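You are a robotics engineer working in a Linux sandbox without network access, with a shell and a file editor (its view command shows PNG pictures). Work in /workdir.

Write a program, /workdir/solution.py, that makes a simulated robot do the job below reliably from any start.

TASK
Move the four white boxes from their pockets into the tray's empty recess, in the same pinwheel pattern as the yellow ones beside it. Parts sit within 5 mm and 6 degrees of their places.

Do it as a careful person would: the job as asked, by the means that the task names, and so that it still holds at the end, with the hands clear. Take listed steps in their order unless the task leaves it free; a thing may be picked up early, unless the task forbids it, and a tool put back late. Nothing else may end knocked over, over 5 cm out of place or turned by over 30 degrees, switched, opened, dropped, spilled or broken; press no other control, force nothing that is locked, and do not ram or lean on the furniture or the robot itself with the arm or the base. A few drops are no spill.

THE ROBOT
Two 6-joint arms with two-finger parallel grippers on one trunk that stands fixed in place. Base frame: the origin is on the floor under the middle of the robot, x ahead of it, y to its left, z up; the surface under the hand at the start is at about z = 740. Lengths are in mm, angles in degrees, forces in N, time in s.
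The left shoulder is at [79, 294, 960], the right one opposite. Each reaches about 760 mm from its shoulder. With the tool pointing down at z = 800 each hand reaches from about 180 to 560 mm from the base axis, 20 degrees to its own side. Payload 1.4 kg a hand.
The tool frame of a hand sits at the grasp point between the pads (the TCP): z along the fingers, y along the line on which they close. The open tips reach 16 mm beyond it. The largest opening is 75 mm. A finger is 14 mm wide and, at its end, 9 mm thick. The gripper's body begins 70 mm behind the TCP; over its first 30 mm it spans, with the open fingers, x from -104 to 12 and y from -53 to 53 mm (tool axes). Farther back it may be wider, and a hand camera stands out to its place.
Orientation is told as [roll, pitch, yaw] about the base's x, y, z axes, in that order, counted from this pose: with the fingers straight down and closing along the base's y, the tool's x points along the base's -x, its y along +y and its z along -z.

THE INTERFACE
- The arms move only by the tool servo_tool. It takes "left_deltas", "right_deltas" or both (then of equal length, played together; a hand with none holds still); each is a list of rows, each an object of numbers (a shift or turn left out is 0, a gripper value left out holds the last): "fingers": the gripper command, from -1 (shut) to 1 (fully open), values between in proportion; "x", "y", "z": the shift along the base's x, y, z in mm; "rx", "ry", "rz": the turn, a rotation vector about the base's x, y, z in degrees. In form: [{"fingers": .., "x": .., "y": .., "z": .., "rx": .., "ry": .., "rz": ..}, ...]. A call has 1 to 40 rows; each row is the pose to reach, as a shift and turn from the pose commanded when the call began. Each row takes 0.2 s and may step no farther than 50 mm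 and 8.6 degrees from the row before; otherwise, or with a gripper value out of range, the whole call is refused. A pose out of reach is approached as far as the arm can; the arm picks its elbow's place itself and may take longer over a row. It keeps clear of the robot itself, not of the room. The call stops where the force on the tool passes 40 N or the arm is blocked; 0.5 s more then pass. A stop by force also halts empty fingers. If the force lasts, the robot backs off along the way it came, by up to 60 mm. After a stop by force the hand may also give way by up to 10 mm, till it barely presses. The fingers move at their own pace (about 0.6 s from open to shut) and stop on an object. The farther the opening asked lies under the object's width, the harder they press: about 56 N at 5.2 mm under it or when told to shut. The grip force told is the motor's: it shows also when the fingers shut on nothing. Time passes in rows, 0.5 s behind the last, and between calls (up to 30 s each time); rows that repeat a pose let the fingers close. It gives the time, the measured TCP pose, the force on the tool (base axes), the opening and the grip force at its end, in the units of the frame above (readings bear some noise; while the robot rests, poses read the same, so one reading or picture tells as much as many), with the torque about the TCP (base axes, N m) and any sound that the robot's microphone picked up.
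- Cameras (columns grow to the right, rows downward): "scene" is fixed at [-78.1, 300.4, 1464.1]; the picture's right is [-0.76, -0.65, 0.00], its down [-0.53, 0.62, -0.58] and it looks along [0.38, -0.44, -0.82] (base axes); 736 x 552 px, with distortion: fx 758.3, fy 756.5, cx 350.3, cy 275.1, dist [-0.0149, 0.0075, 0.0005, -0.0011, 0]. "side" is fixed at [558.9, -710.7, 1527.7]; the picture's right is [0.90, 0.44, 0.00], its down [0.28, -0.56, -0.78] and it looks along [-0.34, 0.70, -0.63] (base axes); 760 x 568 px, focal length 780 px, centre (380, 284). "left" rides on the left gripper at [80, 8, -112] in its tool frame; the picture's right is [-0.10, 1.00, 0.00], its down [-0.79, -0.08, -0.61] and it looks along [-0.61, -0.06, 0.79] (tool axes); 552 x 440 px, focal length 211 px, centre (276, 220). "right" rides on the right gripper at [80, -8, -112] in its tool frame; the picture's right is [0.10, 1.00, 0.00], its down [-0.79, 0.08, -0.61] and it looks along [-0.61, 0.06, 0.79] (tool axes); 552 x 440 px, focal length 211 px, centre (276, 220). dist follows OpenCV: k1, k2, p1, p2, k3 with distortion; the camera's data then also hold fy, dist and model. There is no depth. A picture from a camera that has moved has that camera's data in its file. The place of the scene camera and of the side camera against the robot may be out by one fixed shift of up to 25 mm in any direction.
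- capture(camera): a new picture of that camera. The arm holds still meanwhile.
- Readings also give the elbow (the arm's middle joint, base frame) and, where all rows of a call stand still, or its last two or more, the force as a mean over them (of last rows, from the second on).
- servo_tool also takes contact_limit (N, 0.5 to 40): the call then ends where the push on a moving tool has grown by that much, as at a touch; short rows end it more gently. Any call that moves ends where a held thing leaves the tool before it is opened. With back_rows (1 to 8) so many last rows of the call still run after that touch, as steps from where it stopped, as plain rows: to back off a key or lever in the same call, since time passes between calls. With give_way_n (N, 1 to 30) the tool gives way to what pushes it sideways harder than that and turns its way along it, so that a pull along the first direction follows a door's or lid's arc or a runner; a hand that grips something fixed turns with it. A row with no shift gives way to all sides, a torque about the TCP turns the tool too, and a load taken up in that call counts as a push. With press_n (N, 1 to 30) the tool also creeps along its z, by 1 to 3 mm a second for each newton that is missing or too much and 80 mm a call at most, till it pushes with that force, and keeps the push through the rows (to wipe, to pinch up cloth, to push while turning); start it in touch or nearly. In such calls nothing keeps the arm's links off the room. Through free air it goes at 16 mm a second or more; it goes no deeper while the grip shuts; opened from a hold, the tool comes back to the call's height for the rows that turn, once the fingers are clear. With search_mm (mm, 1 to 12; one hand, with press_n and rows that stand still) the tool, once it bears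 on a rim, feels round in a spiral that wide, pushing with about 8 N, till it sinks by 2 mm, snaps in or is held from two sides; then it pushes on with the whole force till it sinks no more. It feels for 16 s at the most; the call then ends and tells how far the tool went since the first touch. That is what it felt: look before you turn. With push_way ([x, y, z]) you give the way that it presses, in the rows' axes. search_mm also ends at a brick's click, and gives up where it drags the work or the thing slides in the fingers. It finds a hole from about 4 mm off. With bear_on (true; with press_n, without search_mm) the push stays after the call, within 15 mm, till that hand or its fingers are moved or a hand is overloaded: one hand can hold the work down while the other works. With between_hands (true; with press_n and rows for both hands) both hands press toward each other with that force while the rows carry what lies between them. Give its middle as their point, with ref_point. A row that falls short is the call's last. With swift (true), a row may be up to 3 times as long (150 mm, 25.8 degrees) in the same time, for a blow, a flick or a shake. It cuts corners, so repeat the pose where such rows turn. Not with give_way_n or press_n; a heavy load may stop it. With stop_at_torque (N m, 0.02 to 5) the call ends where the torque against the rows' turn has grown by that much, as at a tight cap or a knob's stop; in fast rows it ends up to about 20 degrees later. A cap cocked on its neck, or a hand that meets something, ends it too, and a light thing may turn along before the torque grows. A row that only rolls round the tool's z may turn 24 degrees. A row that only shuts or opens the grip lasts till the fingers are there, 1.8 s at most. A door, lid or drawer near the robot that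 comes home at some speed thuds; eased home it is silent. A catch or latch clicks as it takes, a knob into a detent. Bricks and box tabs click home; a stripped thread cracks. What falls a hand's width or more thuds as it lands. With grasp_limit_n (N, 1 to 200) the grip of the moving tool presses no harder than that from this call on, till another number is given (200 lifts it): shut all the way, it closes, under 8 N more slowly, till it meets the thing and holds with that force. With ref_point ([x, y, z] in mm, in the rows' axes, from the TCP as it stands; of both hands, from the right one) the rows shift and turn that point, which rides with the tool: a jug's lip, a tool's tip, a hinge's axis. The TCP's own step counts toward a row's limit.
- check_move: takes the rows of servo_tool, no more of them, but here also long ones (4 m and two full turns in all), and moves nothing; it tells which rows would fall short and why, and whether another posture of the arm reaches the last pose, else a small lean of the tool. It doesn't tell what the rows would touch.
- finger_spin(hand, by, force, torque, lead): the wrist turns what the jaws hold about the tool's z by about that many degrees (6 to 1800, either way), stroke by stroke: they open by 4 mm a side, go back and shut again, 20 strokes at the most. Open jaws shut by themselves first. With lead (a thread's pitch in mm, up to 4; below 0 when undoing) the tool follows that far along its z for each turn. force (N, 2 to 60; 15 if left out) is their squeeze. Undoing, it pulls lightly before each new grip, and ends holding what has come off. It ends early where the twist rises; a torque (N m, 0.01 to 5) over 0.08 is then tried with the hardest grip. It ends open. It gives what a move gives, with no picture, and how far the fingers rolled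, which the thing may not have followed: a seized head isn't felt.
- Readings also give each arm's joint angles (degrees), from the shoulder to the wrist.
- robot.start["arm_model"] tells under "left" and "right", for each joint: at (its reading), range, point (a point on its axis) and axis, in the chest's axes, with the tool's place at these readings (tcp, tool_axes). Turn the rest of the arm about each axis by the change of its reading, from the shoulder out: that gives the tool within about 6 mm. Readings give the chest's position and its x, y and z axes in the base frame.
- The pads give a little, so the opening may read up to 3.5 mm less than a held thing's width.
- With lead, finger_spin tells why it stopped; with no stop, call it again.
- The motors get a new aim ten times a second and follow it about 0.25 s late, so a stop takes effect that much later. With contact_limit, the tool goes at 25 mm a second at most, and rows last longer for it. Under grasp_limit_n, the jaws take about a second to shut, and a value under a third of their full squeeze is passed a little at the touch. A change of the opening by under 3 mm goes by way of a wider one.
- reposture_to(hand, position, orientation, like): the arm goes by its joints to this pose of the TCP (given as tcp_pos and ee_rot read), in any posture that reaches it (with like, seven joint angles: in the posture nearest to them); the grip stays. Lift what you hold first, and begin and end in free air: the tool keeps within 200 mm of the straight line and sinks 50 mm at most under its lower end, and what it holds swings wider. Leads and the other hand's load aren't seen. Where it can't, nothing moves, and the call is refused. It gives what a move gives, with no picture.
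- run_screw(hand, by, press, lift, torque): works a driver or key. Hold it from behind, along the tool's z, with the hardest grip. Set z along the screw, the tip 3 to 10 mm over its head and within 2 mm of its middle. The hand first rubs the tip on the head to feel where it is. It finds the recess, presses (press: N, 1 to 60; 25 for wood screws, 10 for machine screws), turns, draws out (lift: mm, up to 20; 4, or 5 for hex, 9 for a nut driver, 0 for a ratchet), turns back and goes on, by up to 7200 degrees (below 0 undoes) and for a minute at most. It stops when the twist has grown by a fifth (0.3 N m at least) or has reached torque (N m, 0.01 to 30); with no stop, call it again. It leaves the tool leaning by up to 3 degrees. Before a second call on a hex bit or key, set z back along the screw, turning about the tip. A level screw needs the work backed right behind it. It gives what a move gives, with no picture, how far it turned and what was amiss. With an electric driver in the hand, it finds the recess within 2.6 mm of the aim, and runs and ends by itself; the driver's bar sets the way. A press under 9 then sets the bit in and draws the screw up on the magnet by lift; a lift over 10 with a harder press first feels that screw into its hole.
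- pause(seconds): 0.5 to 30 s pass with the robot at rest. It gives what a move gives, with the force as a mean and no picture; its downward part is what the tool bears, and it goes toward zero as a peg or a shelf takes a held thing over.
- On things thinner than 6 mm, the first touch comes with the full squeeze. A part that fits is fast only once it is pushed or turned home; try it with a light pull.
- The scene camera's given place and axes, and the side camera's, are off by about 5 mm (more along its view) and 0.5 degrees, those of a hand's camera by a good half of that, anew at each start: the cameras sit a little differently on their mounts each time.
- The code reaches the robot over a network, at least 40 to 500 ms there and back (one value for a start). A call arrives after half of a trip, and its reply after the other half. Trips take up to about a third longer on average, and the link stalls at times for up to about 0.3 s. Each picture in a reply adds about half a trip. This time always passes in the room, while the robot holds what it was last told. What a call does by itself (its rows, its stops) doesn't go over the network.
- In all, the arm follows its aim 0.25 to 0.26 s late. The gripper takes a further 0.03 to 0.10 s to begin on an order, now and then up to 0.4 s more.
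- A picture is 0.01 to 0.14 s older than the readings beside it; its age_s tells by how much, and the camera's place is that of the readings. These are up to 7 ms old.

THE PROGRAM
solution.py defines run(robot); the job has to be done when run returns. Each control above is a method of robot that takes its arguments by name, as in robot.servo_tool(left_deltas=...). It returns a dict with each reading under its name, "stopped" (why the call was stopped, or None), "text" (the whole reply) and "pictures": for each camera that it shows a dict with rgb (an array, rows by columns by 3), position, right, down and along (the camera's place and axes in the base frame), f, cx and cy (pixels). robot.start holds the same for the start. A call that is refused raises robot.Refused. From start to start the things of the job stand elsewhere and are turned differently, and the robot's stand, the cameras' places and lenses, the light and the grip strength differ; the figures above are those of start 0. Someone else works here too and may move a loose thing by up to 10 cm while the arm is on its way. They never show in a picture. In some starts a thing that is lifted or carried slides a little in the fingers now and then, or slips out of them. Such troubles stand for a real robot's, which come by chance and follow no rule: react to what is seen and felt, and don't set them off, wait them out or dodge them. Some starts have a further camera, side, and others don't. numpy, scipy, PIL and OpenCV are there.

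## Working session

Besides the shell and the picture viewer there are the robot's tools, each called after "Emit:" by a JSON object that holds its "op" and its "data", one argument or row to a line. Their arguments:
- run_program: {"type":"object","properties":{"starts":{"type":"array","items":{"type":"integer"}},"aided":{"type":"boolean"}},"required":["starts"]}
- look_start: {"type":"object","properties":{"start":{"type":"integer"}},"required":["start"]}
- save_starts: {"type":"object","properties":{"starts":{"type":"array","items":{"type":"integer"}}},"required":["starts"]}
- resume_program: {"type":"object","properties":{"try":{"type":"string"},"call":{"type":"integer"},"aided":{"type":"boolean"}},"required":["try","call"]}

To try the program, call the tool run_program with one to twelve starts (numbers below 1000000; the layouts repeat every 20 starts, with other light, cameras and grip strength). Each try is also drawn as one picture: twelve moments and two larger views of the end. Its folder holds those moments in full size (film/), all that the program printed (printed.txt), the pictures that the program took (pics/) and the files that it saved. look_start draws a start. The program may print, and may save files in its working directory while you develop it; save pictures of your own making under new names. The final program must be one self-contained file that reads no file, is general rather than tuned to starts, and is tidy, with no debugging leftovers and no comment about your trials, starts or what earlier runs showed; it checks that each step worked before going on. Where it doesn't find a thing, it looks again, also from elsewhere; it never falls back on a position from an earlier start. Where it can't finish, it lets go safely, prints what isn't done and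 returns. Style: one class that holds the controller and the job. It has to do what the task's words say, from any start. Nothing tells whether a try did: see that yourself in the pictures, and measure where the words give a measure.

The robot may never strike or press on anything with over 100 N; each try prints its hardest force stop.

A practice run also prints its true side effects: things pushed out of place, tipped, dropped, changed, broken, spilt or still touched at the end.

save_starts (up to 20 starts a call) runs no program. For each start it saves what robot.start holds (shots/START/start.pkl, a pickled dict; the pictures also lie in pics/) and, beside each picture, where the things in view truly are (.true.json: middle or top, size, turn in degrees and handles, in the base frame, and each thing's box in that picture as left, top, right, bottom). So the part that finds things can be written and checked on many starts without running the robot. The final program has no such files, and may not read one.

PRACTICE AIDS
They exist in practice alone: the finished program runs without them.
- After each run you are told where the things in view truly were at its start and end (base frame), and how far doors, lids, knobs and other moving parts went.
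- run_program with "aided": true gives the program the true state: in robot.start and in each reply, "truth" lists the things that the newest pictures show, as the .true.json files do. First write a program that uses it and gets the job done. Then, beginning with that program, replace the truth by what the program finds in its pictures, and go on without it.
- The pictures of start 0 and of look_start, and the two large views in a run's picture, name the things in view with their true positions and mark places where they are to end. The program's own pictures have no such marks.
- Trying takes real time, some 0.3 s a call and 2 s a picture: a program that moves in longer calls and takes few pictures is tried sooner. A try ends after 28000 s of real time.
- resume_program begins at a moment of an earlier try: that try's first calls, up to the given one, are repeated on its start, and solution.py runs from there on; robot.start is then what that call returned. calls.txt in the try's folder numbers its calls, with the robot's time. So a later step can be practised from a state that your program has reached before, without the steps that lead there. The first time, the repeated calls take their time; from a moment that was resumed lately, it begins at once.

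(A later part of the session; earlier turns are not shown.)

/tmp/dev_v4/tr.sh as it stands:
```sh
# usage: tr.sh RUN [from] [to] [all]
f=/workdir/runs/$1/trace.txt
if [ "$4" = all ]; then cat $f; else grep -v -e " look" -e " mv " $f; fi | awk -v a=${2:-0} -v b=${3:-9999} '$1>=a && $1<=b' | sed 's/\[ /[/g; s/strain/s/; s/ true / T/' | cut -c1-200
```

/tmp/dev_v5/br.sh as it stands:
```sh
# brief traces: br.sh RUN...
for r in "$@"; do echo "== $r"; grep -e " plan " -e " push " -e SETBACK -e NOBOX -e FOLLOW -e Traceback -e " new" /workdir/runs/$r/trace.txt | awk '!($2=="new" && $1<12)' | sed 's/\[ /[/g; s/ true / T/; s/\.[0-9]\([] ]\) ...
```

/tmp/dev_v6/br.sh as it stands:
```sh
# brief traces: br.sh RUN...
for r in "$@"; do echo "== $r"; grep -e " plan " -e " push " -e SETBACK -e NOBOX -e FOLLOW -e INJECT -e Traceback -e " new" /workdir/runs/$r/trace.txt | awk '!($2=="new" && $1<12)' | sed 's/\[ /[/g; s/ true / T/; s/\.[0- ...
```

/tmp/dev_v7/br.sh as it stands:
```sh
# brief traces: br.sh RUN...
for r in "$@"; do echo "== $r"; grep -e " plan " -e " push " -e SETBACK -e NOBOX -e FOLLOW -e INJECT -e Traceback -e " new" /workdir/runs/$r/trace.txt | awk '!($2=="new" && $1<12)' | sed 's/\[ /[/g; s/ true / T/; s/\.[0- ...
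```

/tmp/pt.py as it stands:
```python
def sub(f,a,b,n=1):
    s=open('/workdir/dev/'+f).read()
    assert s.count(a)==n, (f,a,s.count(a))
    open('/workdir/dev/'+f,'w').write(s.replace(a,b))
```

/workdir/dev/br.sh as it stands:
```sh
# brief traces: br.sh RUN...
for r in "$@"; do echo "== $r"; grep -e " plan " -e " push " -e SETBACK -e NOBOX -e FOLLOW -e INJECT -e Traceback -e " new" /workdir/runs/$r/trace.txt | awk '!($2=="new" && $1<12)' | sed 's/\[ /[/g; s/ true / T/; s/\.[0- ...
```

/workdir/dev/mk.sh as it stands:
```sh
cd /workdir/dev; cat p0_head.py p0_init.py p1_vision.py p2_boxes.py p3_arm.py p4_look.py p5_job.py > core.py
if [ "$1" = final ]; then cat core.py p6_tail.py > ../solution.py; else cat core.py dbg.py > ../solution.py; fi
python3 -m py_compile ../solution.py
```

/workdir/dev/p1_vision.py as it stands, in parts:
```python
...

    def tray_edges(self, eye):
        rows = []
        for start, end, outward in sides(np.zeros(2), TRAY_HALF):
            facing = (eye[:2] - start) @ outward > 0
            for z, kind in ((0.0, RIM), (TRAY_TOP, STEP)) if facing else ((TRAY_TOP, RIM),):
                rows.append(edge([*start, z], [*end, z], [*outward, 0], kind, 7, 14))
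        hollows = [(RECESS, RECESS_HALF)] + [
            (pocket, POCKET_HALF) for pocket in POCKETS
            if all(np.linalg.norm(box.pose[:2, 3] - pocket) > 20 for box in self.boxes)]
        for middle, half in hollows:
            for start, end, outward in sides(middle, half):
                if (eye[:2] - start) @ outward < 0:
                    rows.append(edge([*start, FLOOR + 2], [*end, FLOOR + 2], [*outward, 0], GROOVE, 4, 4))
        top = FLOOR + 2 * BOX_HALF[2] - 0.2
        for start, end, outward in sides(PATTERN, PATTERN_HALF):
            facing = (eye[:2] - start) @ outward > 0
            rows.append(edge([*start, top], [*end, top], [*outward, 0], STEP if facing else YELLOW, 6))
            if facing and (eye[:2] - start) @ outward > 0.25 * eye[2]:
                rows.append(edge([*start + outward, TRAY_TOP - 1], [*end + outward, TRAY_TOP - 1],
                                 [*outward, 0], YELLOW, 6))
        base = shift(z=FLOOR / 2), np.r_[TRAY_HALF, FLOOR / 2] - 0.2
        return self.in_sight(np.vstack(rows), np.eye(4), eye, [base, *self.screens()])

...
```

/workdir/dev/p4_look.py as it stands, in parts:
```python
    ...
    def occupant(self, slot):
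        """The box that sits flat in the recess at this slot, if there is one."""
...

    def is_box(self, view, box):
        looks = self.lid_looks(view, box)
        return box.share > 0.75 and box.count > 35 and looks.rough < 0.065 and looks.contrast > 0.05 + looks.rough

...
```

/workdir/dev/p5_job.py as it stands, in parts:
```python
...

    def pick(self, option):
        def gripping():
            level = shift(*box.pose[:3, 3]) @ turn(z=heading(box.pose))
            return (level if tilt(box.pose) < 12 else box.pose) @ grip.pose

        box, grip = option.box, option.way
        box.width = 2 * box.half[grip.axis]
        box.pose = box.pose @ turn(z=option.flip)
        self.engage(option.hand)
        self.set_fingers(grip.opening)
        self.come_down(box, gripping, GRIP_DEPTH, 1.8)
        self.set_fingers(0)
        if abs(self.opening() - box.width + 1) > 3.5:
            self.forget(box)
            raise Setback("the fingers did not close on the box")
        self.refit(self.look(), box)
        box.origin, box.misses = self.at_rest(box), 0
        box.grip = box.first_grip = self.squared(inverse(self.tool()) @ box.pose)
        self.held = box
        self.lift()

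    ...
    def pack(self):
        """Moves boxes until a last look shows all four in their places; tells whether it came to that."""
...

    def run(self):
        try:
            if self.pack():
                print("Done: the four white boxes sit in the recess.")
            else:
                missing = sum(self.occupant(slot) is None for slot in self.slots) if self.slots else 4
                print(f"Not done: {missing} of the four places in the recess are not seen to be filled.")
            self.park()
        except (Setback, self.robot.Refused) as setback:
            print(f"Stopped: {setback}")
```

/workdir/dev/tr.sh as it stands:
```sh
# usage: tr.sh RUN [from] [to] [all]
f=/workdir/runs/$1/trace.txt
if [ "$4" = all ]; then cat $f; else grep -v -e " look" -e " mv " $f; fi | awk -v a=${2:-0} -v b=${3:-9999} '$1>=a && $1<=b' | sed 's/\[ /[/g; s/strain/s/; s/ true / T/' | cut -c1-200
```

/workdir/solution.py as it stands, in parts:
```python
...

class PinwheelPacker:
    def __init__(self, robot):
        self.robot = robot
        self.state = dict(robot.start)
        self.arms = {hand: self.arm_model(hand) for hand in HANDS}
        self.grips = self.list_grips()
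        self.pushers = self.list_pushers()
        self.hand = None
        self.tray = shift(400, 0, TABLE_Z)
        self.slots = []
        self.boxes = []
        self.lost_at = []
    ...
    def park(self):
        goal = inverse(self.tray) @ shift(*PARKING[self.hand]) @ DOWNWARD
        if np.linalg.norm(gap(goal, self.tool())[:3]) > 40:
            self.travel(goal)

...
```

```bash
cd /workdir/dev; sh br.sh 024_start376; grep -h -B2 "SETBACK" ../runs/024_start36[27]/trace.txt | cut -c1-170; grep -B12 -A30 "does not sit" ../runs/024_start376/trace.txt | grep -v look | cut -c1-190; grep -h -B3 " PLACE" ../runs/024_start369/trace.txt | head -12 | cut -c1-170
```

```text
== 024_start376
  3 plan left box [-71 52 18 0 0 0] slot [26 -78 18 0 0 90] grip [0 2 16 0 -15 -90] 56 back 0 0 3 4.2s
 42 plan left box [-71 0 18 0 0 0] slot [69 -93 18 0 0 180] grip [3 0 16 0 -20 180] 28 back 0 0 3 3.7s
 86 plan left box [-153 -111 11 0 0 99] slot [83 -50 18 0 0 -90] grip [-3 0 16 0 -20 0] 28 back 0 2 1 1.5s
104 SETBACK the box does not sit in the fingers as it was gripped
121 new [-13 -18 22 -1 0 90] 0.98 82 T[-14 -19 22] -180 0
121 plan right box [-13 -18 22 -1 0 90] slot [83 -50 18 0 0 -90] grip [7 0 15 0 -40 180] 28 back 0 2 1 2.7s
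138 SETBACK the fingers did not get down beside the box
143 plan left box [-11 -17 22 0 0 -89] slot [40 -35 18 0 0 0] grip [0 2 16 0 -15 -90] 56 back 0 0 4 2.4s
193 plan left box [-125 -187 11 0 0 142] slot [83 -29 23 0 0 -90] grip [-0 -2 16 0 -15 90] 56 back 21 3 0 0.8s
226 push left axis 0 box [82 -32 20 2 4 -90] way [-11 -3 24 0 -15 90] 0.0
121 look 0.73 80 tool [-150.9 -20.0 65.6 0.2 9.9 2.4] err [ 4.2 1.0 -1.6 0.8 -1.3 0.4]
121 NOBOX [-158.2 -24.3 10.6 4.5 0.0 92.7] 0.42 35 true [-144 3 11] 2.0 0
121 SETBACK the box is not where it was
--
  8 look 0.62 64 tool [-141.3 6.2 48.8 0.1 5.4 -4.6] err [-10.3 8.9 -0.0 1.7 -2.5 0.1]
  8 NOBOX [-138.9 3.4 11.2 0.0 7.6 84.7] 0.55 41 true [-149 -54 11] -4.0 0
  8 SETBACK the box is not where it was
 97 mv l 3 [0 0 0 0 0 0] -> [-155.0 -107.5 27.8 0.4 -19.6 -81.2] F [0.3 0.6 1.0] op 26.7  t 148.5
 98 box [-155.5 -110.1 11.6 -2.4 -0.1 -83.4] 0.87 41 true [-154 -111 11] -171.0 0
 99 mv l 5 [ 0.0 0.0 20.0 0.0 0.0 0.0] -> [-157.0 -105.4 42.5 0.0 -18.8 -81.1] F [ 0.0 0.0 -0.5] op 26.7  t 150.5
100 mv l 6 [40.0 -0.2 26.0 -0.0 0.0 0.0] -> [-117.5 -107.3 70.9 0.5 -19.2 -81.1] F [-0.9 -0.3 0.2] op 26.7  t 152.4
100 PLACE
101 mv l 12 [198.4 61.4 3.4 -0.5 0.4 -9.0] -> [ 82.7 -45.5 75.5 -0.3 -19.3 -89.5] F [-1.4 0.4 -0.4] op 26.7  t 155.5
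102 held [ 76.1 -53.2 62.2 -1.9 -0.7 -89.9] 0.68 41 [0.0 0.0 0.0 0.0 0.0 0.0] strain [0.0 0.0 0.0] true [ 78 -56 60] -180.0 2
103 mv l 4 [ 3.1 6.3 -14.1 0.7 -1.9 -0.1] -> [ 76.6 -45.7 57.8 -1.2 -19.7 -90.0] F [ 1.0 -0.3 -0.5] op 26.7  t 158.4
104 held [ 75.2 -47.5 41.3 -1.3 -0.1 -90.4] 0.50 30 [0.0 0.0 0.0 0.0 0.0 0.0] strain [3.9 1.0 6.4] true [ 77 -50 39] 180.0 1
104 SETBACK the box does not sit in the fingers as it was gripped
104 RECOVER
104 SET_ASIDE
105 mv l 2 [-3.9 -1.0 -6.4 0.0 0.0 0.0] -> [ 73.7 -45.7 52.0 -1.1 -19.8 -90.1] F [ 0.5 -1.2 -0.9] op 26.7  t 160.3
106 mv l 4 [ 0.0 0.0 12.2 0.0 0.0 0.0] -> [ 73.2 -45.2 62.5 -1.2 -19.8 -90.1] F [-0.7 1.1 -1.2] op 26.7  t 161.8
106 SET_DOWN
107 mv l 9 [-88.3 31.8 13.0 0.2 -1.1 0.5] -> [-14.4 -13.2 80.2 -0.2 -19.6 -90.1] F [ 0.9 -0.1 0.1] op 26.7  t 164.3
108 held [-12.2 -15.0 65.6 0.2 -3.1 -90.0] 0.84 48 [ 1.6 -2.2 0.3 -3.2 -0.0 -0.1] strain [0.0 0.0 0.0] true [-12 -15 63] -180.0 0
109 mv l 4 [ -2.2 -3.1 -15.1 -0.2 0.1 -0.1] -> [-12.2 -15.0 70.1 0.9 -20.0 -90.3] F [ 0.2 -0.6 -0.1] op 26.7  t 167.4
110 held [-10.7 -19.5 55.0 1.0 -3.5 -90.1] 0.72 44 [ 1.6 -2.2 0.4 -3.2 -0.0 -0.2] strain [-3.1 1.0 -3.7] true [-11 -19 52] -180.0 1
111 mv l 5 [ -3.4 1.2 -22.0 0.3 1.0 -0.1] -> [-16.6 -13.8 47.4 -0.2 -19.3 -89.8] F [-0.6 -0.5 0.3] op 26.7  t 169.9
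112 held [-15.8 -17.3 31.4 -0.3 -2.9 -90.0] 0.53 31 [ 1.6 -2.2 0.3 -3.2 -0.0 -0.1] strain [-1.7 0.7 -2.3] true [-16 -18 29] -180.0 1
113 mv l 3 [ 1.3 -0.8 -8.9 -0.3 -0.3 -0.1] -> [-14.7 -13.9 40.5 0.1 -19.5 -89.9] F [ 0.7 0.3 -0.3] op 26.7  t 171.5
114 held [-14.0 -18.3 24.6 0.1 -3.1 -89.9] 0.48 28 [ 1.6 -2.2 0.4 -3.2 -0.0 -0.1] strain [-2.3 0.6 -4.4] true [-14 -19 22] -180.0 0
114 RELEASE
115 mv l 3 [0 0 0 0 0 0] -> [-15.0 -14.6 40.2 0.2 -19.5 -89.9] F [-0.9 -0.1 0.7] op 44.8  t 173.3
116 mv l 7 [ 0.0 0.0 34.0 -0.0 -0.0 0.0] -> [-17.2 -14.1 68.3 -0.4 -19.2 -89.7] F [-0.2 0.1 -0.7] op 44.8  t 175.4
116 SURVEY
117 mv l 17 [ 71.9 -50.6 41.7 -0.3 -0.9 89.9] -> [ 57.5 -65.1 114.3 2.7 -22.9 -1.1] F [-1.7 -0.3 -0.4] op 44.8  t 179.6
118 mv l 3 [0 0 0 0 0 0] -> [ 57.1 -65.0 113.9 2.9 -22.7 -1.2] F [ 0.0 0.2 -0.9] op 74.7  t 181.0
119 box [ 25.6 -79.7 18.3 0.3 -0.3 90.1] 0.94 75 true [ 25 -79 18] 0.0 0
119 box [ 69.0 -93.9 18.0 0.2 0.1 179.9] 1.00 55 true [ 67 -93 18] -90.0 0
120 mv l 8 [-68.6 47.2 57.2 -3.5 12.0 0.4] -> [-12.6 -21.5 167.7 0.7 -10.2 0.4] F [ 0.2 -0.4 0.3] op 74.7  t 187.3
121 box [-13.6 -18.6 22.4 -1.0 -0.1 90.2] 0.98 82 true [-14 -19 22] -180.0 0
121 new [-13.6 -18.6 22.4 -1.0 -0.1 90.2] 0.98 82 true [-14 -19 22] -180.0 0
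 13 box [-148.8 -101.7 11.0 0.6 -1.1 58.5] 1.00 44 true [-149 -102 11] 148.0 0
 14 mv r 5 [ 0.0 0.0 20.0 0.0 0.0 -0.0] -> [-153.6 -106.6 43.3 0.4 15.4 57.7] F [ 0.5 0.1 -0.9] op 26.7  t 50.7
 15 mv r 6 [35.3 -0.2 26.0 0.0 0.0 0.0] -> [-118.6 -105.2 69.5 0.9 14.8 57.6] F [-0.2 -0.2 -0.9] op 26.7  t 52.6
 15 PLACE
--
 48 look 0.91 144 tool [-72.2 -1.2 35.2 0.0 -15.1 90.4] err [-0.6 7.5 3.4 0.8 -4.5 0.3]
 48 box [-71.2 1.5 18.2 1.0 0.0 -0.4] 1.00 51 true [-71 0 19] -90.0 0
 49 mv r 5 [ 0.0 0.0 20.0 0.0 0.0 0.0] -> [-74.9 -3.6 49.4 0.5 -14.7 90.2] F [ 0.1 0.0 -1.1] op 54.5  t 104.4
 49 PLACE
--
 88 look 0.96 137 tool [-72.2 -53.1 34.3 -0.1 -15.1 90.3] err [ 0.2 5.5 3.4 0.3 -5.0 0.2]
 88 box [-71.3 -50.3 18.0 1.2 0.3 0.3] 1.00 49 true [-71 -52 18] -90.0 0
```

```bash
cd /workdir/dev; sh tr.sh 024_start376 121 140 all | grep -v look | cut -c1-170; sh tr.sh 024_start376 88 104 all | grep -v " mv " | cut -c1-170; python3 ov.py 024_start376 96 98 102 104
```

```text
121 box [-13.6 -18.6 22.4 -1.0 -0.1 90.2] 0.98 82 T[-14 -19 22] -180.0 0
121 new [-13.6 -18.6 22.4 -1.0 -0.1 90.2] 0.98 82 T[-14 -19 22] -180.0 0
121 PLAN
121 plan right box [-13.6 -18.6 22.4 -1.0 -0.1 90.2] slot [83.8 -50.0 18.0 0.0 0.0 -90.0] grip [7.1 -0.0 15.9 0.0 -40.0 180.0] 28.0 back 0.0 2.0 1.1 2.7s
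121 PICK
122 mv l 16 [-141.6 275.8 70.8 -0.2 10.4 0.5] -> [-160.0 253.9 241.8 0.9 0.2 0.8] F [-0.1 0.8 -0.1] op 74.7  t 198.3
123 mv r 3 [0 0 0 0 0 0] -> [-152.3 -450.5 238.2 -0.1 0.1 0.3] F [0.2 0.0 0.1] op 44.9  t 199.8
124 mv r 23 [141.2 424.0 -161.8 31.4 -31.3 85.9] -> [-13.8 -25.7 79.6 4.3 -40.2 87.7] F [-0.7 -0.8 0.2] op 44.9  t 205.1
125 box [-13.4 -17.7 22.2 0.7 0.3 -89.9] 0.99 74 T[-14 -19 22] -180.0 0
126 mv r 4 [-3.0 4.6 -11.2 0.4 -2.5 0.1] -> [-13.3 -24.8 59.1 0.4 -40.1 90.6] F [0.5 0.1 -0.8] op 44.9  t 208.9
127 box [-13.3 -17.1 22.4 -0.9 -0.4 -89.6] 1.00 84 T[-14 -19 22] -180.0 0
128 box [-13.2 -17.2 22.4 -0.7 -0.5 -89.5] 0.99 83 T[-14 -19 22] -180.0 0
129 mv r 5 [-0.3 0.6 -20.3 0.1 -0.5 -0.7] -> [-12.1 -22.9 40.6 -0.4 -40.4 91.1] F [0.1 -0.1 0.2] op 44.9  t 211.2
130 box [-13.3 -16.6 22.1 -0.9 -0.1 -88.6] 0.87 71 T[-14 -19 22] -180.0 0
131 mv r 2 [-1.3 -0.5 -2.5 -0.4 0.3 0.6] -> [-12.7 -25.5 37.1 0.2 -39.7 90.9] F [1.5 0.7 -0.3] op 44.9  t 212.6
132 box [-13.0 -15.9 22.1 1.5 0.3 -89.4] 0.94 79 T[-14 -19 22] -180.0 0
133 mv r 2 [0.0 2.4 0.0 0.4 -0.2 -0.5] -> [-14.0 -22.0 36.8 0.1 -39.8 90.9] F [1.3 0.3 -0.2] op 44.9  t 214.0
134 box [-12.4 -16.7 22.7 -0.2 0.9 -90.2] 0.85 71 T[-14 -19 22] -180.0 0
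135 mv r 2 [1.4 -2.2 0.0 0.2 -0.1 -1.2] -> [-13.1 -22.6 34.3 -0.0 -40.0 90.0] F [-0.2 0.4 -0.1] op 44.9  t 215.6
136 box [-12.6 -17.2 22.5 0.1 0.2 -89.7] 0.75 63 T[-14 -19 22] -180.0 0
137 mv r 2 [0.9 -1.8 4.4 0.0 0.0 0.2] -> [-12.8 -23.9 34.8 0.1 -40.0 90.0] F [0.9 0.0 -0.4] op 44.9  t 217.0
138 box [-11.9 -17.4 22.7 -0.8 0.3 -89.5] 0.76 64 T[-14 -19 22] -180.0 0
138 SETBACK the fingers did not get down beside the box
138 RECOVER
138 LET_GO
139 mv r 2 [0.0 0.1 -2.2 -0.0 -0.0 0.0] -> [-12.9 -24.5 33.9 0.2 -39.8 89.8] F [-1.5 -1.8 0.7] op 44.9  t 218.4
140 mv r 8 [0.0 0.0 36.1 -0.0 -0.0 0.0] -> [-14.9 -26.0 66.9 0.5 -39.6 89.7] F [0.9 -0.2 0.4] op 44.9  t 220.7
140 SURVEY
 89 look 0.83 108 tool [-146.7 -101.6 66.6 -1.3 -17.9 -79.8] err [4.2 -1.2 -5.6 3.0 -1.2 -2.6]
 89 box [-153.7 -111.9 10.6 -2.2 -0.4 -81.3] 0.92 77 T[-154 -111 11] -171.0 0
 91 look 0.81 87 tool [-152.0 -109.1 51.9 0.1 -20.8 -81.6] err [4.4 -0.2 -5.2 3.0 -1.2 -2.7]
 91 box [-153.9 -111.4 11.0 -0.7 -0.8 -80.7] 0.85 71 T[-154 -111 11] -171.0 0
 93 look 0.77 88 tool [-155.1 -108.0 50.5 -0.3 -20.3 -81.2] err [4.3 -0.3 -5.3 3.0 -1.2 -2.7]
 93 box [-153.8 -111.9 10.7 -0.0 -1.1 -81.1] 0.83 70 T[-154 -111 11] -171.0 0
 94 look 0.75 86 tool [-155.1 -108.0 50.6 -0.3 -20.3 -81.2] err [4.3 -0.3 -5.2 2.9 -1.2 -2.8]
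 94 box [-153.8 -112.0 10.6 -0.2 -1.2 -81.3] 0.85 71 T[-154 -111 11] -171.0 0
 96 look 0.86 95 tool [-155.3 -107.7 28.2 0.4 -19.5 -81.3] err [5.1 -0.5 -6.4 3.0 -1.4 -2.7]
 96 box [-153.2 -112.4 9.9 0.5 -1.1 -81.0] 0.89 75 T[-154 -111 11] -171.0 0
 98 look 0.83 98 tool [-155.2 -108.1 27.9 0.5 -19.7 -81.2] err [4.9 -1.0 -6.3 3.0 -1.5 -2.7]
 98 box [-155.5 -110.1 11.6 -2.4 -0.1 -83.4] 0.87 41 T[-154 -111 11] -171.0 0
100 PLACE
102 look 0.91 150 tool [77.4 -51.0 78.3 -2.0 -20.3 -89.2] err [-0.5 -6.5 -3.5 2.0 0.1 -3.1]
102 held [76.1 -53.2 62.2 -1.9 -0.7 -89.9] 0.68 41 [0.0 0.0 0.0 0.0 0.0 0.0] s [0.0 0.0 0.0] T[78 -56 60] -180.0 2
104 look 0.94 165 tool [76.3 -45.5 57.5 -1.3 -19.7 -89.9] err [-0.8 -6.3 -3.8 2.0 0.3 -3.1]
104 held [75.2 -47.5 41.3 -1.3 -0.1 -90.4] 0.50 30 [0.0 0.0 0.0 0.0 0.0 0.0] s [3.9 1.0 6.4] T[77 -50 39] 180.0 1
104 SETBACK the box does not sit in the fingers as it was gripped
104 RECOVER
104 SET_ASIDE
```

```bash
cd /workdir/dev; cat > /tmp/patch16.py <<'EOF'
from pt import sub
sub('p5_job.py','''    def run(self):
        try:
            if self.pack():
                print("Done: the four white boxes sit in the recess.")
            else:
                missing = sum(self.occupant(slot) is None for slot in self.slots) if self.slots else 4
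                print(f"Not done: {missing} of the four places in the recess are not seen to be filled.")
            self.park()
        except (Setback, self.robot.Refused) as setback:
            print(f"Stopped: {setback}")
''','''    def run(self):
        """Does the job, takes the hand away and tells how it went."""
        done = False
        try:
            done = self.pack()
            self.park()
        except (Setback, self.robot.Refused) as setback:
            print(f"Stopped: {setback}")
        if done:
            print("Done: the four white boxes sit in the recess.")
        else:
            filled = sum(self.occupant(slot) is not None for slot in self.slots)
            print(f"Not done: the last look showed {filled} of the four places in the recess filled.")
''')
sub('p5_job.py','''    def pick(self, option):
''','''    def pick(self, option):
        """Grips a box as planned, checks the grip, notes how the box sits in the fingers and lifts it."""
''')
sub('p4_look.py','''    def is_box(self, view, box):
''','''    def is_box(self, view, box):
        """Whether a sighting fits a box's edges well and has an even, bright top."""
''')
sub('p1_vision.py','''    def tray_edges(self, eye):
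''','''    def tray_edges(self, eye):
        """The edges of the tray, its hollows and the yellow pattern that show from eye."""
''')
sub('p0_head.py','''class PinwheelPacker:
''','''class PinwheelPacker:
    """The robot's controller and the job."""

''')
EOF
cd /tmp && python3 patch16.py; cd /workdir/dev; sh mk.sh final; tail -22 ../solution.py; grep -n "^class\|^import\|^from\|open(\|pickle\|truth" ../solution.py; wc ../solution.py; cp -r /workdir/dev /tmp/dev_v8; cp ../solution.py /workdir/dev/final_v8.py
```

```text
                else:
                    self.carry(self.plan())
            except (Setback, self.robot.Refused) as setback:
                print(f"Setback: {setback}")
                self.recover()
        return False

    def run(self):
        """Does the job, takes the hand away and tells how it went."""
        done = False
        try:
            done = self.pack()
            self.park()
        except (Setback, self.robot.Refused) as setback:
            print(f"Stopped: {setback}")
        if done:
            print("Done: the four white boxes sit in the recess.")
        else:
            filled = sum(self.occupant(slot) is not None for slot in self.slots)
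            print(f"Not done: the last look showed {filled} of the four places in the recess filled.")
def run(robot):
    PinwheelPacker(robot).run()
8:from functools import cache
9:from itertools import product
10:from types import SimpleNamespace
12:import cv2
13:import numpy as np
14:from scipy.spatial.transform import Rotation
173:class Setback(Exception):
177:class PinwheelPacker:
 1501  9372 78289 ../solution.pyTraceback (most recent call last):
  File "/tmp/patch16.py", line 38, in <module>
    sub('p0_head.py','''class PinwheelPacker:
    ~~~^^^^^^^^^^^^^^^^^^^^^^^^^^^^^^^^^^^^^^
    ''','''class PinwheelPacker:
    ^^^^^^^^^^^^^^^^^^^^^^^^^^^^
        """The robot's controller and the job."""
        ^^^^^^^^^^^^^^^^^^^^^^^^^^^^^^^^^^^^^^^^^
    
    
    ''')
    ^^^^
  File "/tmp/pt.py", line 3, in sub
    assert s.count(a)==n, (f,a,s.count(a))
           ^^^^^^^^^^^^^
AssertionError: ('p0_head.py', 'class PinwheelPacker:\n', 0)
```

Emit:
{"op": "run_program", "data": {
  "starts": [1000,1001,1002,1003,1004,1005,1006,1007,1008,1009]
}}

```text
start 1000: the program ran to its end; ended at 296 s after 194 calls; force stops 0; side effects: none; picture: runs/025_start1000/film.png
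truly, at the start (base frame, mm): pallet box middle [305.0, 162.0, 758.0], turned -90.0 degrees; pallet box middle [305.0, 110.0, 758.0], turned -90.0 degrees; pallet box middle [305.0, 58.0, 758.0], turned -90.0 degrees; pallet box middle [297.0, -88.0, 751.0], turned -116.0 degrees; steel roller middle [305.0, -158.0, 757.0], turned -90.0 degrees; steel roller middle [305.0, -206.0, 757.0], turned -90.0 degrees; pallet tray middle [377.0, 110.0, 767.0], turned -90.0 degrees; steel roller middle [429.0, -158.0, 757.0], turned -90.0 degrees; pallet box middle [418.0, 203.0, 758.0], turned 90.0 degrees; pallet box middle [403.0, 160.0, 758.0], turned -180.0 degrees; brake roller middle [305.0, -254.0, 757.0], turned -90.0 degrees; steel roller middle [429.0, -206.0, 757.0], turned -90.0 degrees; pallet box middle [461.0, 188.0, 758.0], turned 0.0 degrees; pallet box middle [446.0, 146.0, 758.0], turned -90.0 degrees; steel roller middle [305.0, -302.0, 757.0], turned -90.0 degrees; brake roller middle [429.0, -254.0, 757.0], turned -90.0 degrees
truly, at the end (base frame, mm): pallet box middle [419.0, 74.0, 758.0], turned -91.0 degrees; pallet box middle [461.0, 59.0, 758.0], turned 179.0 degrees; pallet box middle [445.0, 16.0, 758.0], turned -90.0 degrees; pallet box middle [402.0, 30.0, 758.0], turned 0.0 degrees; steel roller middle [305.0, -302.0, 757.0], turned -90.0 degrees; brake roller middle [305.0, -254.0, 757.0], turned -90.0 degrees; steel roller middle [305.0, -206.0, 757.0], turned -90.0 degrees; steel roller middle [305.0, -158.0, 757.0], turned -90.0 degrees; brake roller middle [429.0, -254.0, 757.0], turned -90.0 degrees; pallet box middle [418.0, 203.0, 758.0], turned 90.0 degrees; steel roller middle [429.0, -206.0, 757.0], turned -90.0 degrees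; pallet box middle [403.0, 160.0, 758.0], turned -180.0 degrees; steel roller middle [429.0, -158.0, 757.0], turned -90.0 degrees; pallet box middle [461.0, 188.0, 758.0], turned 0.0 degrees; pallet box middle [446.0, 146.0, 758.0], turned -90.0 degrees; pallet tray middle [377.0, 110.0, 767.0], turned -90.0 degrees
Done: the four white boxes sit in the recess.

start 1001: the program ran to its end; ended at 288 s after 182 calls; force stops 0; side effects: none; picture: runs/025_start1001/film.png
truly, at the start (base frame, mm): pallet box middle [305.0, 62.0, 758.0], turned -90.0 degrees; pallet box middle [305.0, 10.0, 758.0], turned -90.0 degrees; pallet box middle [305.0, -42.0, 758.0], turned -90.0 degrees; pallet box middle [261.0, -181.0, 751.0], turned 63.0 degrees; steel roller middle [305.0, -258.0, 757.0], turned -90.0 degrees; steel roller middle [429.0, -258.0, 757.0], turned -90.0 degrees; pallet box middle [418.0, 103.0, 758.0], turned 90.0 degrees; pallet box middle [403.0, 60.0, 758.0], turned -180.0 degrees; steel roller middle [305.0, -306.0, 757.0], turned -90.0 degrees; steel roller middle [429.0, -306.0, 757.0], turned -90.0 degrees; pallet tray middle [377.0, 10.0, 767.0], turned -90.0 degrees; pallet box middle [461.0, 88.0, 758.0], turned 0.0 degrees; pallet box middle [446.0, 45.0, 758.0], turned -90.0 degrees; brake roller middle [305.0, -354.0, 757.0], turned -90.0 degrees; brake roller middle [429.0, -354.0, 757.0], turned -90.0 degrees; steel roller middle [305.0, -402.0, 757.0], turned -90.0 degrees
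truly, at the end (base frame, mm): pallet box middle [444.0, -82.0, 758.0], turned -90.0 degrees; pallet box middle [416.0, -27.0, 758.0], turned -90.0 degrees; pallet box middle [458.0, -38.0, 758.0], turned 180.0 degrees; pallet box middle [402.0, -69.0, 758.0], turned 0.0 degrees; brake roller middle [305.0, -354.0, 757.0], turned -90.0 degrees; steel roller middle [305.0, -306.0, 757.0], turned -90.0 degrees; steel roller middle [305.0, -402.0, 757.0], turned -90.0 degrees; steel roller middle [305.0, -258.0, 757.0], turned -90.0 degrees; brake roller middle [429.0, -354.0, 757.0], turned -90.0 degrees; steel roller middle [429.0, -306.0, 757.0], turned -90.0 degrees; steel roller middle [429.0, -258.0, 757.0], turned -90.0 degrees; pallet box middle [418.0, 103.0, 758.0], turned 90.0 degrees; pallet box middle [403.0, 60.0, 758.0], turned 180.0 degrees; pallet box middle [461.0, 88.0, 758.0], turned 0.0 degrees; pallet box middle [446.0, 45.0, 758.0], turned -90.0 degrees; pallet tray middle [377.0, 10.0, 767.0], turned -90.0 degrees
Done: the four white boxes sit in the recess.

start 1002: the program ran to its end; ended at 318 s after 175 calls; force stops 0; side effects: none; picture: runs/025_start1002/film.png
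truly, at the start (base frame, mm): pallet box middle [305.0, 112.0, 758.0], turned -90.0 degrees; pallet box middle [305.0, 60.0, 758.0], turned -90.0 degrees; pallet box middle [219.0, 36.0, 751.0], turned 3.0 degrees; pallet box middle [278.0, -148.0, 751.0], turned 154.0 degrees; pallet box middle [418.0, 153.0, 758.0], turned 90.0 degrees; pallet box middle [403.0, 110.0, 758.0], turned 180.0 degrees; steel roller middle [305.0, -208.0, 757.0], turned -90.0 degrees; pallet box middle [461.0, 138.0, 758.0], turned 0.0 degrees; pallet box middle [446.0, 95.0, 758.0], turned -90.0 degrees; pallet tray middle [377.0, 60.0, 767.0], turned -90.0 degrees; steel roller middle [305.0, -256.0, 757.0], turned -90.0 degrees; steel roller middle [429.0, -208.0, 757.0], turned -90.0 degrees; steel roller middle [429.0, -256.0, 757.0], turned -90.0 degrees; brake roller middle [305.0, -304.0, 757.0], turned -90.0 degrees; brake roller middle [429.0, -304.0, 757.0], turned -90.0 degrees; steel roller middle [305.0, -352.0, 757.0], turned -90.0 degrees
truly, at the end (base frame, mm): pallet box middle [405.0, -20.0, 758.0], turned 0.0 degrees; pallet box middle [448.0, -32.0, 758.0], turned -90.0 degrees; pallet box middle [419.0, 23.0, 758.0], turned -92.0 degrees; pallet box middle [462.0, 12.0, 758.0], turned 180.0 degrees; steel roller middle [305.0, -352.0, 757.0], turned -90.0 degrees; brake roller middle [305.0, -304.0, 757.0], turned -90.0 degrees; steel roller middle [305.0, -256.0, 757.0], turned -90.0 degrees; steel roller middle [305.0, -208.0, 757.0], turned -90.0 degrees; brake roller middle [429.0, -304.0, 757.0], turned -90.0 degrees; steel roller middle [429.0, -256.0, 757.0], turned -90.0 degrees; steel roller middle [429.0, -208.0, 757.0], turned -90.0 degrees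; pallet box middle [418.0, 153.0, 758.0], turned 90.0 degrees; pallet box middle [403.0, 110.0, 758.0], turned -180.0 degrees; pallet box middle [461.0, 138.0, 758.0], turned 0.0 degrees; pallet box middle [446.0, 95.0, 758.0], turned -90.0 degrees; pallet tray middle [377.0, 60.0, 767.0], turned -90.0 degrees
Done: the four white boxes sit in the recess.

start 1003: the program ran to its end; ended at 301 s after 175 calls; force stops 0; side effects: none; picture: runs/025_start1003/film.png
truly, at the start (base frame, mm): pallet box middle [355.0, 62.0, 758.0], turned -90.0 degrees; pallet box middle [355.0, 10.0, 758.0], turned -90.0 degrees; pallet box middle [355.0, -42.0, 758.0], turned -90.0 degrees; pallet box middle [355.0, -94.0, 758.0], turned -90.0 degrees; steel roller middle [355.0, -258.0, 757.0], turned -90.0 degrees; steel roller middle [355.0, -306.0, 757.0], turned -90.0 degrees; pallet tray middle [427.0, 10.0, 767.0], turned -90.0 degrees; steel roller middle [479.0, -258.0, 757.0], turned -90.0 degrees; pallet box middle [468.0, 103.0, 758.0], turned 90.0 degrees; pallet box middle [453.0, 60.0, 758.0], turned -180.0 degrees; brake roller middle [355.0, -354.0, 757.0], turned -90.0 degrees; steel roller middle [479.0, -306.0, 757.0], turned -90.0 degrees; pallet box middle [496.0, 45.0, 758.0], turned -90.0 degrees; pallet box middle [511.0, 88.0, 758.0], turned 0.0 degrees; steel roller middle [355.0, -402.0, 757.0], turned -90.0 degrees; brake roller middle [479.0, -354.0, 757.0], turned -90.0 degrees
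truly, at the end (base frame, mm): pallet box middle [495.0, -84.0, 758.0], turned -90.0 degrees; pallet box middle [452.0, -70.0, 758.0], turned 0.0 degrees; pallet box middle [512.0, -41.0, 758.0], turned 0.0 degrees; pallet box middle [469.0, -26.0, 758.0], turned -89.0 degrees; brake roller middle [355.0, -354.0, 757.0], turned -90.0 degrees; steel roller middle [355.0, -306.0, 757.0], turned -90.0 degrees; steel roller middle [355.0, -402.0, 757.0], turned -90.0 degrees; steel roller middle [355.0, -258.0, 757.0], turned -90.0 degrees; brake roller middle [479.0, -354.0, 757.0], turned -90.0 degrees; steel roller middle [479.0, -306.0, 757.0], turned -90.0 degrees; steel roller middle [479.0, -258.0, 757.0], turned -90.0 degrees; pallet box middle [468.0, 103.0, 758.0], turned 90.0 degrees; pallet box middle [453.0, 60.0, 758.0], turned 180.0 degrees; pallet box middle [511.0, 88.0, 758.0], turned 0.0 degrees; pallet tray middle [427.0, 10.0, 767.0], turned -90.0 degrees; pallet box middle [496.0, 45.0, 758.0], turned -90.0 degrees
Done: the four white boxes sit in the recess.

start 1004: the program ran to its end; ended at 268 s after 202 calls; force stops 0; side effects: none; picture: runs/025_start1004/film.png
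truly, at the start (base frame, mm): pallet box middle [405.0, 12.0, 758.0], turned -90.0 degrees; pallet box middle [405.0, -40.0, 758.0], turned -90.0 degrees; pallet box middle [405.0, -92.0, 758.0], turned -90.0 degrees; pallet box middle [405.0, -144.0, 758.0], turned -90.0 degrees; steel roller middle [405.0, -308.0, 757.0], turned -90.0 degrees; pallet box middle [518.0, 53.0, 758.0], turned 90.0 degrees; pallet box middle [503.0, 10.0, 758.0], turned -180.0 degrees; pallet tray middle [477.0, -40.0, 767.0], turned -90.0 degrees; steel roller middle [405.0, -356.0, 757.0], turned -90.0 degrees; pallet box middle [561.0, 38.0, 758.0], turned 0.0 degrees; pallet box middle [546.0, -5.0, 758.0], turned -90.0 degrees; brake roller middle [405.0, -404.0, 757.0], turned -90.0 degrees; steel roller middle [529.0, -308.0, 757.0], turned -90.0 degrees; steel roller middle [529.0, -356.0, 757.0], turned -90.0 degrees; steel roller middle [405.0, -452.0, 757.0], turned -90.0 degrees; brake roller middle [529.0, -404.0, 757.0], turned -90.0 degrees
truly, at the end (base frame, mm): pallet box middle [548.0, -131.0, 758.0], turned -90.0 degrees; pallet box middle [562.0, -88.0, 758.0], turned 180.0 degrees; pallet box middle [506.0, -120.0, 758.0], turned -180.0 degrees; pallet box middle [520.0, -76.0, 758.0], turned -90.0 degrees; steel roller middle [405.0, -356.0, 757.0], turned -90.0 degrees; steel roller middle [405.0, -308.0, 757.0], turned -90.0 degrees; brake roller middle [405.0, -404.0, 757.0], turned -90.0 degrees; steel roller middle [405.0, -452.0, 757.0], turned -90.0 degrees; steel roller middle [529.0, -356.0, 757.0], turned -90.0 degrees; steel roller middle [529.0, -308.0, 757.0], turned -90.0 degrees; brake roller middle [529.0, -404.0, 757.0], turned -90.0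 degrees; pallet tray middle [477.0, -40.0, 767.0], turned -90.0 degrees; pallet box middle [518.0, 53.0, 758.0], turned 90.0 degrees
Done: the four white boxes sit in the recess.

start 1005: the program ran to its end; ended at 334 s after 212 calls; force stops 0; side effects: none; picture: runs/025_start1005/film.png
truly, at the start (base frame, mm): pallet box middle [405.0, 12.0, 758.0], turned -90.0 degrees; pallet box middle [405.0, -40.0, 758.0], turned -90.0 degrees; pallet box middle [405.0, -92.0, 758.0], turned -90.0 degrees; pallet box middle [356.0, -209.0, 751.0], turned 48.0 degrees; steel roller middle [405.0, -308.0, 757.0], turned -90.0 degrees; steel roller middle [405.0, -356.0, 757.0], turned -90.0 degrees; brake roller middle [405.0, -404.0, 757.0], turned -90.0 degrees; steel roller middle [529.0, -308.0, 757.0], turned -90.0 degrees; steel roller middle [405.0, -452.0, 757.0], turned -90.0 degrees; pallet box middle [503.0, 10.0, 758.0], turned -180.0 degrees; steel roller middle [529.0, -356.0, 757.0], turned -90.0 degrees; pallet tray middle [477.0, -40.0, 767.0], turned -90.0 degrees; pallet box middle [518.0, 53.0, 758.0], turned 90.0 degrees; brake roller middle [529.0, -404.0, 757.0], turned -90.0 degrees; pallet box middle [546.0, -5.0, 758.0], turned -90.0 degrees; pallet box middle [561.0, 38.0, 758.0], turned 0.0 degrees
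truly, at the end (base frame, mm): pallet box middle [548.0, -130.0, 758.0], turned -90.0 degrees; pallet box middle [520.0, -77.0, 758.0], turned -89.0 degrees; pallet box middle [505.0, -120.0, 758.0], turned -180.0 degrees; pallet box middle [562.0, -88.0, 758.0], turned 0.0 degrees; steel roller middle [405.0, -308.0, 757.0], turned -90.0 degrees; steel roller middle [405.0, -356.0, 757.0], turned -90.0 degrees; brake roller middle [405.0, -404.0, 757.0], turned -90.0 degrees; steel roller middle [405.0, -452.0, 757.0], turned -90.0 degrees; steel roller middle [529.0, -308.0, 757.0], turned -90.0 degrees; steel roller middle [529.0, -356.0, 757.0], turned -90.0 degrees; brake roller middle [529.0, -404.0, 757.0], turned -90.0 degrees; pallet tray middle [477.0, -40.0, 767.0], turned -90.0 degrees; pallet box middle [518.0, 53.0, 758.0], turned 90.0 degrees
Setback: the box slipped out of the fingers
Done: the four white boxes sit in the recess.

start 1006: the program ran to its end; ended at 237 s after 156 calls; force stops 0; side effects: none; picture: runs/025_start1006/film.png
truly, at the start (base frame, mm): pallet box middle [455.0, 12.0, 758.0], turned -90.0 degrees; pallet box middle [455.0, -40.0, 758.0], turned -90.0 degrees; pallet box middle [455.0, -92.0, 758.0], turned -90.0 degrees; pallet box middle [384.0, -121.0, 751.0], turned 179.0 degrees; steel roller middle [455.0, -308.0, 757.0], turned -90.0 degrees; steel roller middle [455.0, -356.0, 757.0], turned -90.0 degrees; pallet tray middle [527.0, -40.0, 767.0], turned -90.0 degrees; pallet box middle [553.0, 10.0, 758.0], turned -180.0 degrees; brake roller middle [455.0, -404.0, 757.0], turned -90.0 degrees; pallet box middle [568.0, 53.0, 758.0], turned 90.0 degrees; steel roller middle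 [579.0, -308.0, 757.0], turned -90.0 degrees; pallet box middle [596.0, -5.0, 758.0], turned -90.0 degrees; steel roller middle [455.0, -452.0, 757.0], turned -90.0 degrees; pallet box middle [611.0, 38.0, 758.0], turned 0.0 degrees; steel roller middle [579.0, -356.0, 757.0], turned -90.0 degrees; brake roller middle [579.0, -404.0, 757.0], turned -90.0 degrees
truly, at the end (base frame, mm): pallet box middle [552.0, -116.0, 758.0], turned 0.0 degrees; pallet box middle [569.0, -74.0, 758.0], turned -90.0 degrees; pallet box middle [596.0, -131.0, 758.0], turned -89.0 degrees; pallet box middle [612.0, -88.0, 758.0], turned -180.0 degrees; steel roller middle [455.0, -356.0, 757.0], turned -90.0 degrees; brake roller middle [455.0, -404.0, 757.0], turned -90.0 degrees; steel roller middle [455.0, -308.0, 757.0], turned -90.0 degrees; steel roller middle [455.0, -452.0, 757.0], turned -90.0 degrees; steel roller middle [579.0, -356.0, 757.0], turned -90.0 degrees; brake roller middle [579.0, -404.0, 757.0], turned -90.0 degrees; steel roller middle [579.0, -308.0, 757.0], turned -90.0 degrees
Done: the four white boxes sit in the recess.

start 1007: the program ran to its end; ended at 309 s after 172 calls; force stops 0; side effects: none; picture: runs/025_start1007/film.png
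truly, at the start (base frame, mm): pallet box middle [305.0, 12.0, 758.0], turned -90.0 degrees; pallet box middle [237.0, -35.0, 751.0], turned -4.0 degrees; pallet box middle [305.0, -92.0, 758.0], turned -90.0 degrees; pallet box middle [257.0, -243.0, 751.0], turned 60.0 degrees; steel roller middle [305.0, -308.0, 757.0], turned -90.0 degrees; steel roller middle [305.0, -356.0, 757.0], turned -90.0 degrees; pallet box middle [403.0, 10.0, 758.0], turned 180.0 degrees; pallet tray middle [377.0, -40.0, 767.0], turned -90.0 degrees; steel roller middle [429.0, -308.0, 757.0], turned -90.0 degrees; pallet box middle [418.0, 53.0, 758.0], turned 90.0 degrees; steel roller middle [429.0, -356.0, 757.0], turned -90.0 degrees; pallet box middle [446.0, -5.0, 758.0], turned -90.0 degrees; brake roller middle [305.0, -404.0, 757.0], turned -90.0 degrees; pallet box middle [461.0, 38.0, 758.0], turned 0.0 degrees; brake roller middle [429.0, -404.0, 757.0], turned -90.0 degrees; steel roller middle [305.0, -452.0, 757.0], turned -90.0 degrees
truly, at the end (base frame, mm): pallet box middle [444.0, -131.0, 758.0], turned -90.0 degrees; pallet box middle [402.0, -120.0, 758.0], turned 0.0 degrees; pallet box middle [461.0, -88.0, 758.0], turned 180.0 degrees; pallet box middle [416.0, -78.0, 758.0], turned 90.0 degrees; steel roller middle [305.0, -356.0, 757.0], turned -90.0 degrees; steel roller middle [305.0, -308.0, 757.0], turned -90.0 degrees; brake roller middle [305.0, -404.0, 757.0], turned -90.0 degrees; steel roller middle [305.0, -452.0, 757.0], turned -90.0 degrees; steel roller middle [429.0, -356.0, 757.0], turned -90.0 degrees; steel roller middle [429.0, -308.0, 757.0], turned -90.0 degrees; brake roller middle [429.0, -404.0, 757.0], turned -90.0 degrees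; pallet tray middle [377.0, -40.0, 767.0], turned -90.0 degrees; pallet box middle [418.0, 53.0, 758.0], turned 90.0 degrees; pallet box middle [403.0, 10.0, 758.0], turned 180.0 degrees; pallet box middle [461.0, 38.0, 758.0], turned 0.0 degrees; pallet box middle [446.0, -5.0, 758.0], turned -90.0 degrees
Done: the four white boxes sit in the recess.

start 1008: the program ran to its end; ended at 706 s after 293 calls; force stops 0; side effects: none; picture: runs/025_start1008/film.png
truly, at the start (base frame, mm): pallet box middle [305.0, 12.0, 758.0], turned -90.0 degrees; pallet box middle [230.0, -17.0, 751.0], turned -12.0 degrees; pallet box middle [305.0, -92.0, 758.0], turned -90.0 degrees; pallet box middle [305.0, -144.0, 758.0], turned -90.0 degrees; pallet box middle [418.0, 53.0, 758.0], turned 90.0 degrees; pallet box middle [403.0, 10.0, 758.0], turned 180.0 degrees; pallet box middle [461.0, 38.0, 758.0], turned 0.0 degrees; pallet box middle [446.0, -5.0, 758.0], turned -90.0 degrees; pallet tray middle [377.0, -40.0, 767.0], turned -90.0 degrees; steel roller middle [305.0, -308.0, 757.0], turned -90.0 degrees; steel roller middle [305.0, -356.0, 757.0], turned -90.0 degrees; steel roller middle [429.0, -308.0, 757.0], turned -90.0 degrees; brake roller middle [305.0, -404.0, 757.0], turned -90.0 degrees; steel roller middle [429.0, -356.0, 757.0], turned -90.0 degrees; brake roller middle [429.0, -404.0, 757.0], turned -90.0 degrees; steel roller middle [305.0, -452.0, 757.0], turned -90.0 degrees
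truly, at the end (base frame, mm): pallet box middle [403.0, -120.0, 758.0], turned 0.0 degrees; pallet box middle [230.0, -17.0, 751.0], turned -12.0 degrees; pallet box middle [458.0, -88.0, 758.0], turned -180.0 degrees; pallet box middle [416.0, -77.0, 758.0], turned -90.0 degrees; steel roller middle [305.0, -356.0, 757.0], turned -90.0 degrees; steel roller middle [305.0, -308.0, 757.0], turned -90.0 degrees; brake roller middle [305.0, -404.0, 757.0], turned -90.0 degrees; steel roller middle [305.0, -452.0, 757.0], turned -90.0 degrees; steel roller middle [429.0, -356.0, 757.0], turned -90.0 degrees; steel roller middle [429.0, -308.0, 757.0], turned -90.0 degrees; brake roller middle [429.0, -404.0, 757.0], turned -90.0 degrees; pallet tray middle [377.0, -40.0, 767.0], turned -90.0 degrees; pallet box middle [418.0, 53.0, 758.0], turned 90.0 degrees; pallet box middle [403.0, 10.0, 758.0], turned 180.0 degrees; pallet box middle [461.0, 38.0, 758.0], turned 0.0 degrees; pallet box middle [446.0, -5.0, 758.0], turned -90.0 degrees
Not done: the last look showed 3 of the four places in the recess filled.

start 1009: the program ran to its end; ended at 270 s after 191 calls; force stops 0; side effects: none; picture: runs/025_start1009/film.png
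truly, at the start (base frame, mm): pallet box middle [227.0, -9.0, 751.0], turned -6.0 degrees; pallet box middle [305.0, -90.0, 758.0], turned -90.0 degrees; pallet box middle [305.0, -142.0, 758.0], turned -90.0 degrees; pallet box middle [227.0, -191.0, 751.0], turned 147.0 degrees; steel roller middle [305.0, -358.0, 757.0], turned -90.0 degrees; steel roller middle [305.0, -406.0, 757.0], turned -90.0 degrees; pallet box middle [418.0, 3.0, 758.0], turned 90.0 degrees; pallet box middle [403.0, -40.0, 758.0], turned -180.0 degrees; steel roller middle [429.0, -358.0, 757.0], turned -90.0 degrees; brake roller middle [305.0, -454.0, 757.0], turned -90.0 degrees; pallet tray middle [377.0, -90.0, 767.0], turned -90.0 degrees; steel roller middle [429.0, -406.0, 757.0], turned -90.0 degrees; pallet box middle [461.0, -12.0, 758.0], turned 0.0 degrees; pallet box middle [446.0, -55.0, 758.0], turned -90.0 degrees; brake roller middle [429.0, -454.0, 757.0], turned -90.0 degrees; steel roller middle [305.0, -502.0, 757.0], turned -90.0 degrees
truly, at the end (base frame, mm): pallet box middle [416.0, -127.0, 758.0], turned 90.0 degrees; pallet box middle [462.0, -142.0, 758.0], turned 180.0 degrees; pallet box middle [446.0, -184.0, 758.0], turned -90.0 degrees; pallet box middle [402.0, -169.0, 758.0], turned 180.0 degrees; steel roller middle [305.0, -358.0, 757.0], turned -90.0 degrees; steel roller middle [305.0, -406.0, 757.0], turned -90.0 degrees; brake roller middle [305.0, -454.0, 757.0], turned -90.0 degrees; steel roller middle [305.0, -502.0, 757.0], turned -90.0 degrees; steel roller middle [429.0, -358.0, 757.0], turned -90.0 degrees; steel roller middle [429.0, -406.0, 757.0], turned -90.0 degrees; brake roller middle [429.0, -454.0, 757.0], turned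 -90.0 degrees; pallet tray middle [377.0, -90.0, 767.0], turned -90.0 degrees; pallet box middle [403.0, -40.0, 758.0], turned 180.0 degrees; pallet box middle [446.0, -55.0, 758.0], turned -90.0 degrees; pallet box middle [418.0, 3.0, 758.0], turned 90.0 degrees; pallet box middle [461.0, -12.0, 758.0], turned 0.0 degrees
Setback: the box slipped out of the fingers
Done: the four white boxes sit in the recess.
```

```bash
cd /workdir/runs/025_start1008; ls pics | head -8; ls pics | wc -l; head -20 calls.txt; cat pics/$(ls pics | grep json | sed -n 6p) | head -c 900; cd /workdir/dev; cat > mont.py <<'EOF'
import sys,cv2,numpy as np
ims=[cv2.imread(f) for f in sys.argv[1:]]
for im,f in zip(ims,sys.argv[1:]): cv2.putText(im,f.split('/')[-1],(5,20),0,.7,(0,255,255),2)
if len(ims)%2: ims.append(ims[0]*0)
cv2.imwrite('/tmp/ov.png',np.vstack([np.hstack(ims[j:j+2]) for j in range(0,len(ims),2)]))
EOF
python3 mont.py $(ls ../runs/025_start1008/pics/*.png | grep -v -e scene -e side | sed -n '3,4p;8,9p')
```

```text
000_left.json
000_left.png
000_right.json
000_right.png
000_scene.json
000_scene.png
000_side.json
000_side.png
234
1 26.8 s servo_tool
2 29.9 s servo_tool
3 30.3 s capture
4 38.8 s servo_tool
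5 39.1 s capture
6 45.6 s servo_tool
7 46.0 s capture
8 52.8 s servo_tool
9 53.1 s capture
10 59.1 s servo_tool
11 59.5 s capture
12 67.1 s servo_tool
13 67.5 s capture
14 74.4 s servo_tool
15 74.8 s capture
16 80.6 s servo_tool
17 81.0 s capture
18 89.0 s servo_tool
19 92.5 s servo_tool
20 92.9 s capture
{"position": [198.7, -201.2, 1018.4], "right": [-0.1617, 0.9868, -0.0064], "down": [0.7905, 0.1335, 0.5978], "along": [0.5907, 0.0916, -0.8017], "f": 211.2, "cx": 276.0, "cy": 220.0, "age_s": 0.081}
```

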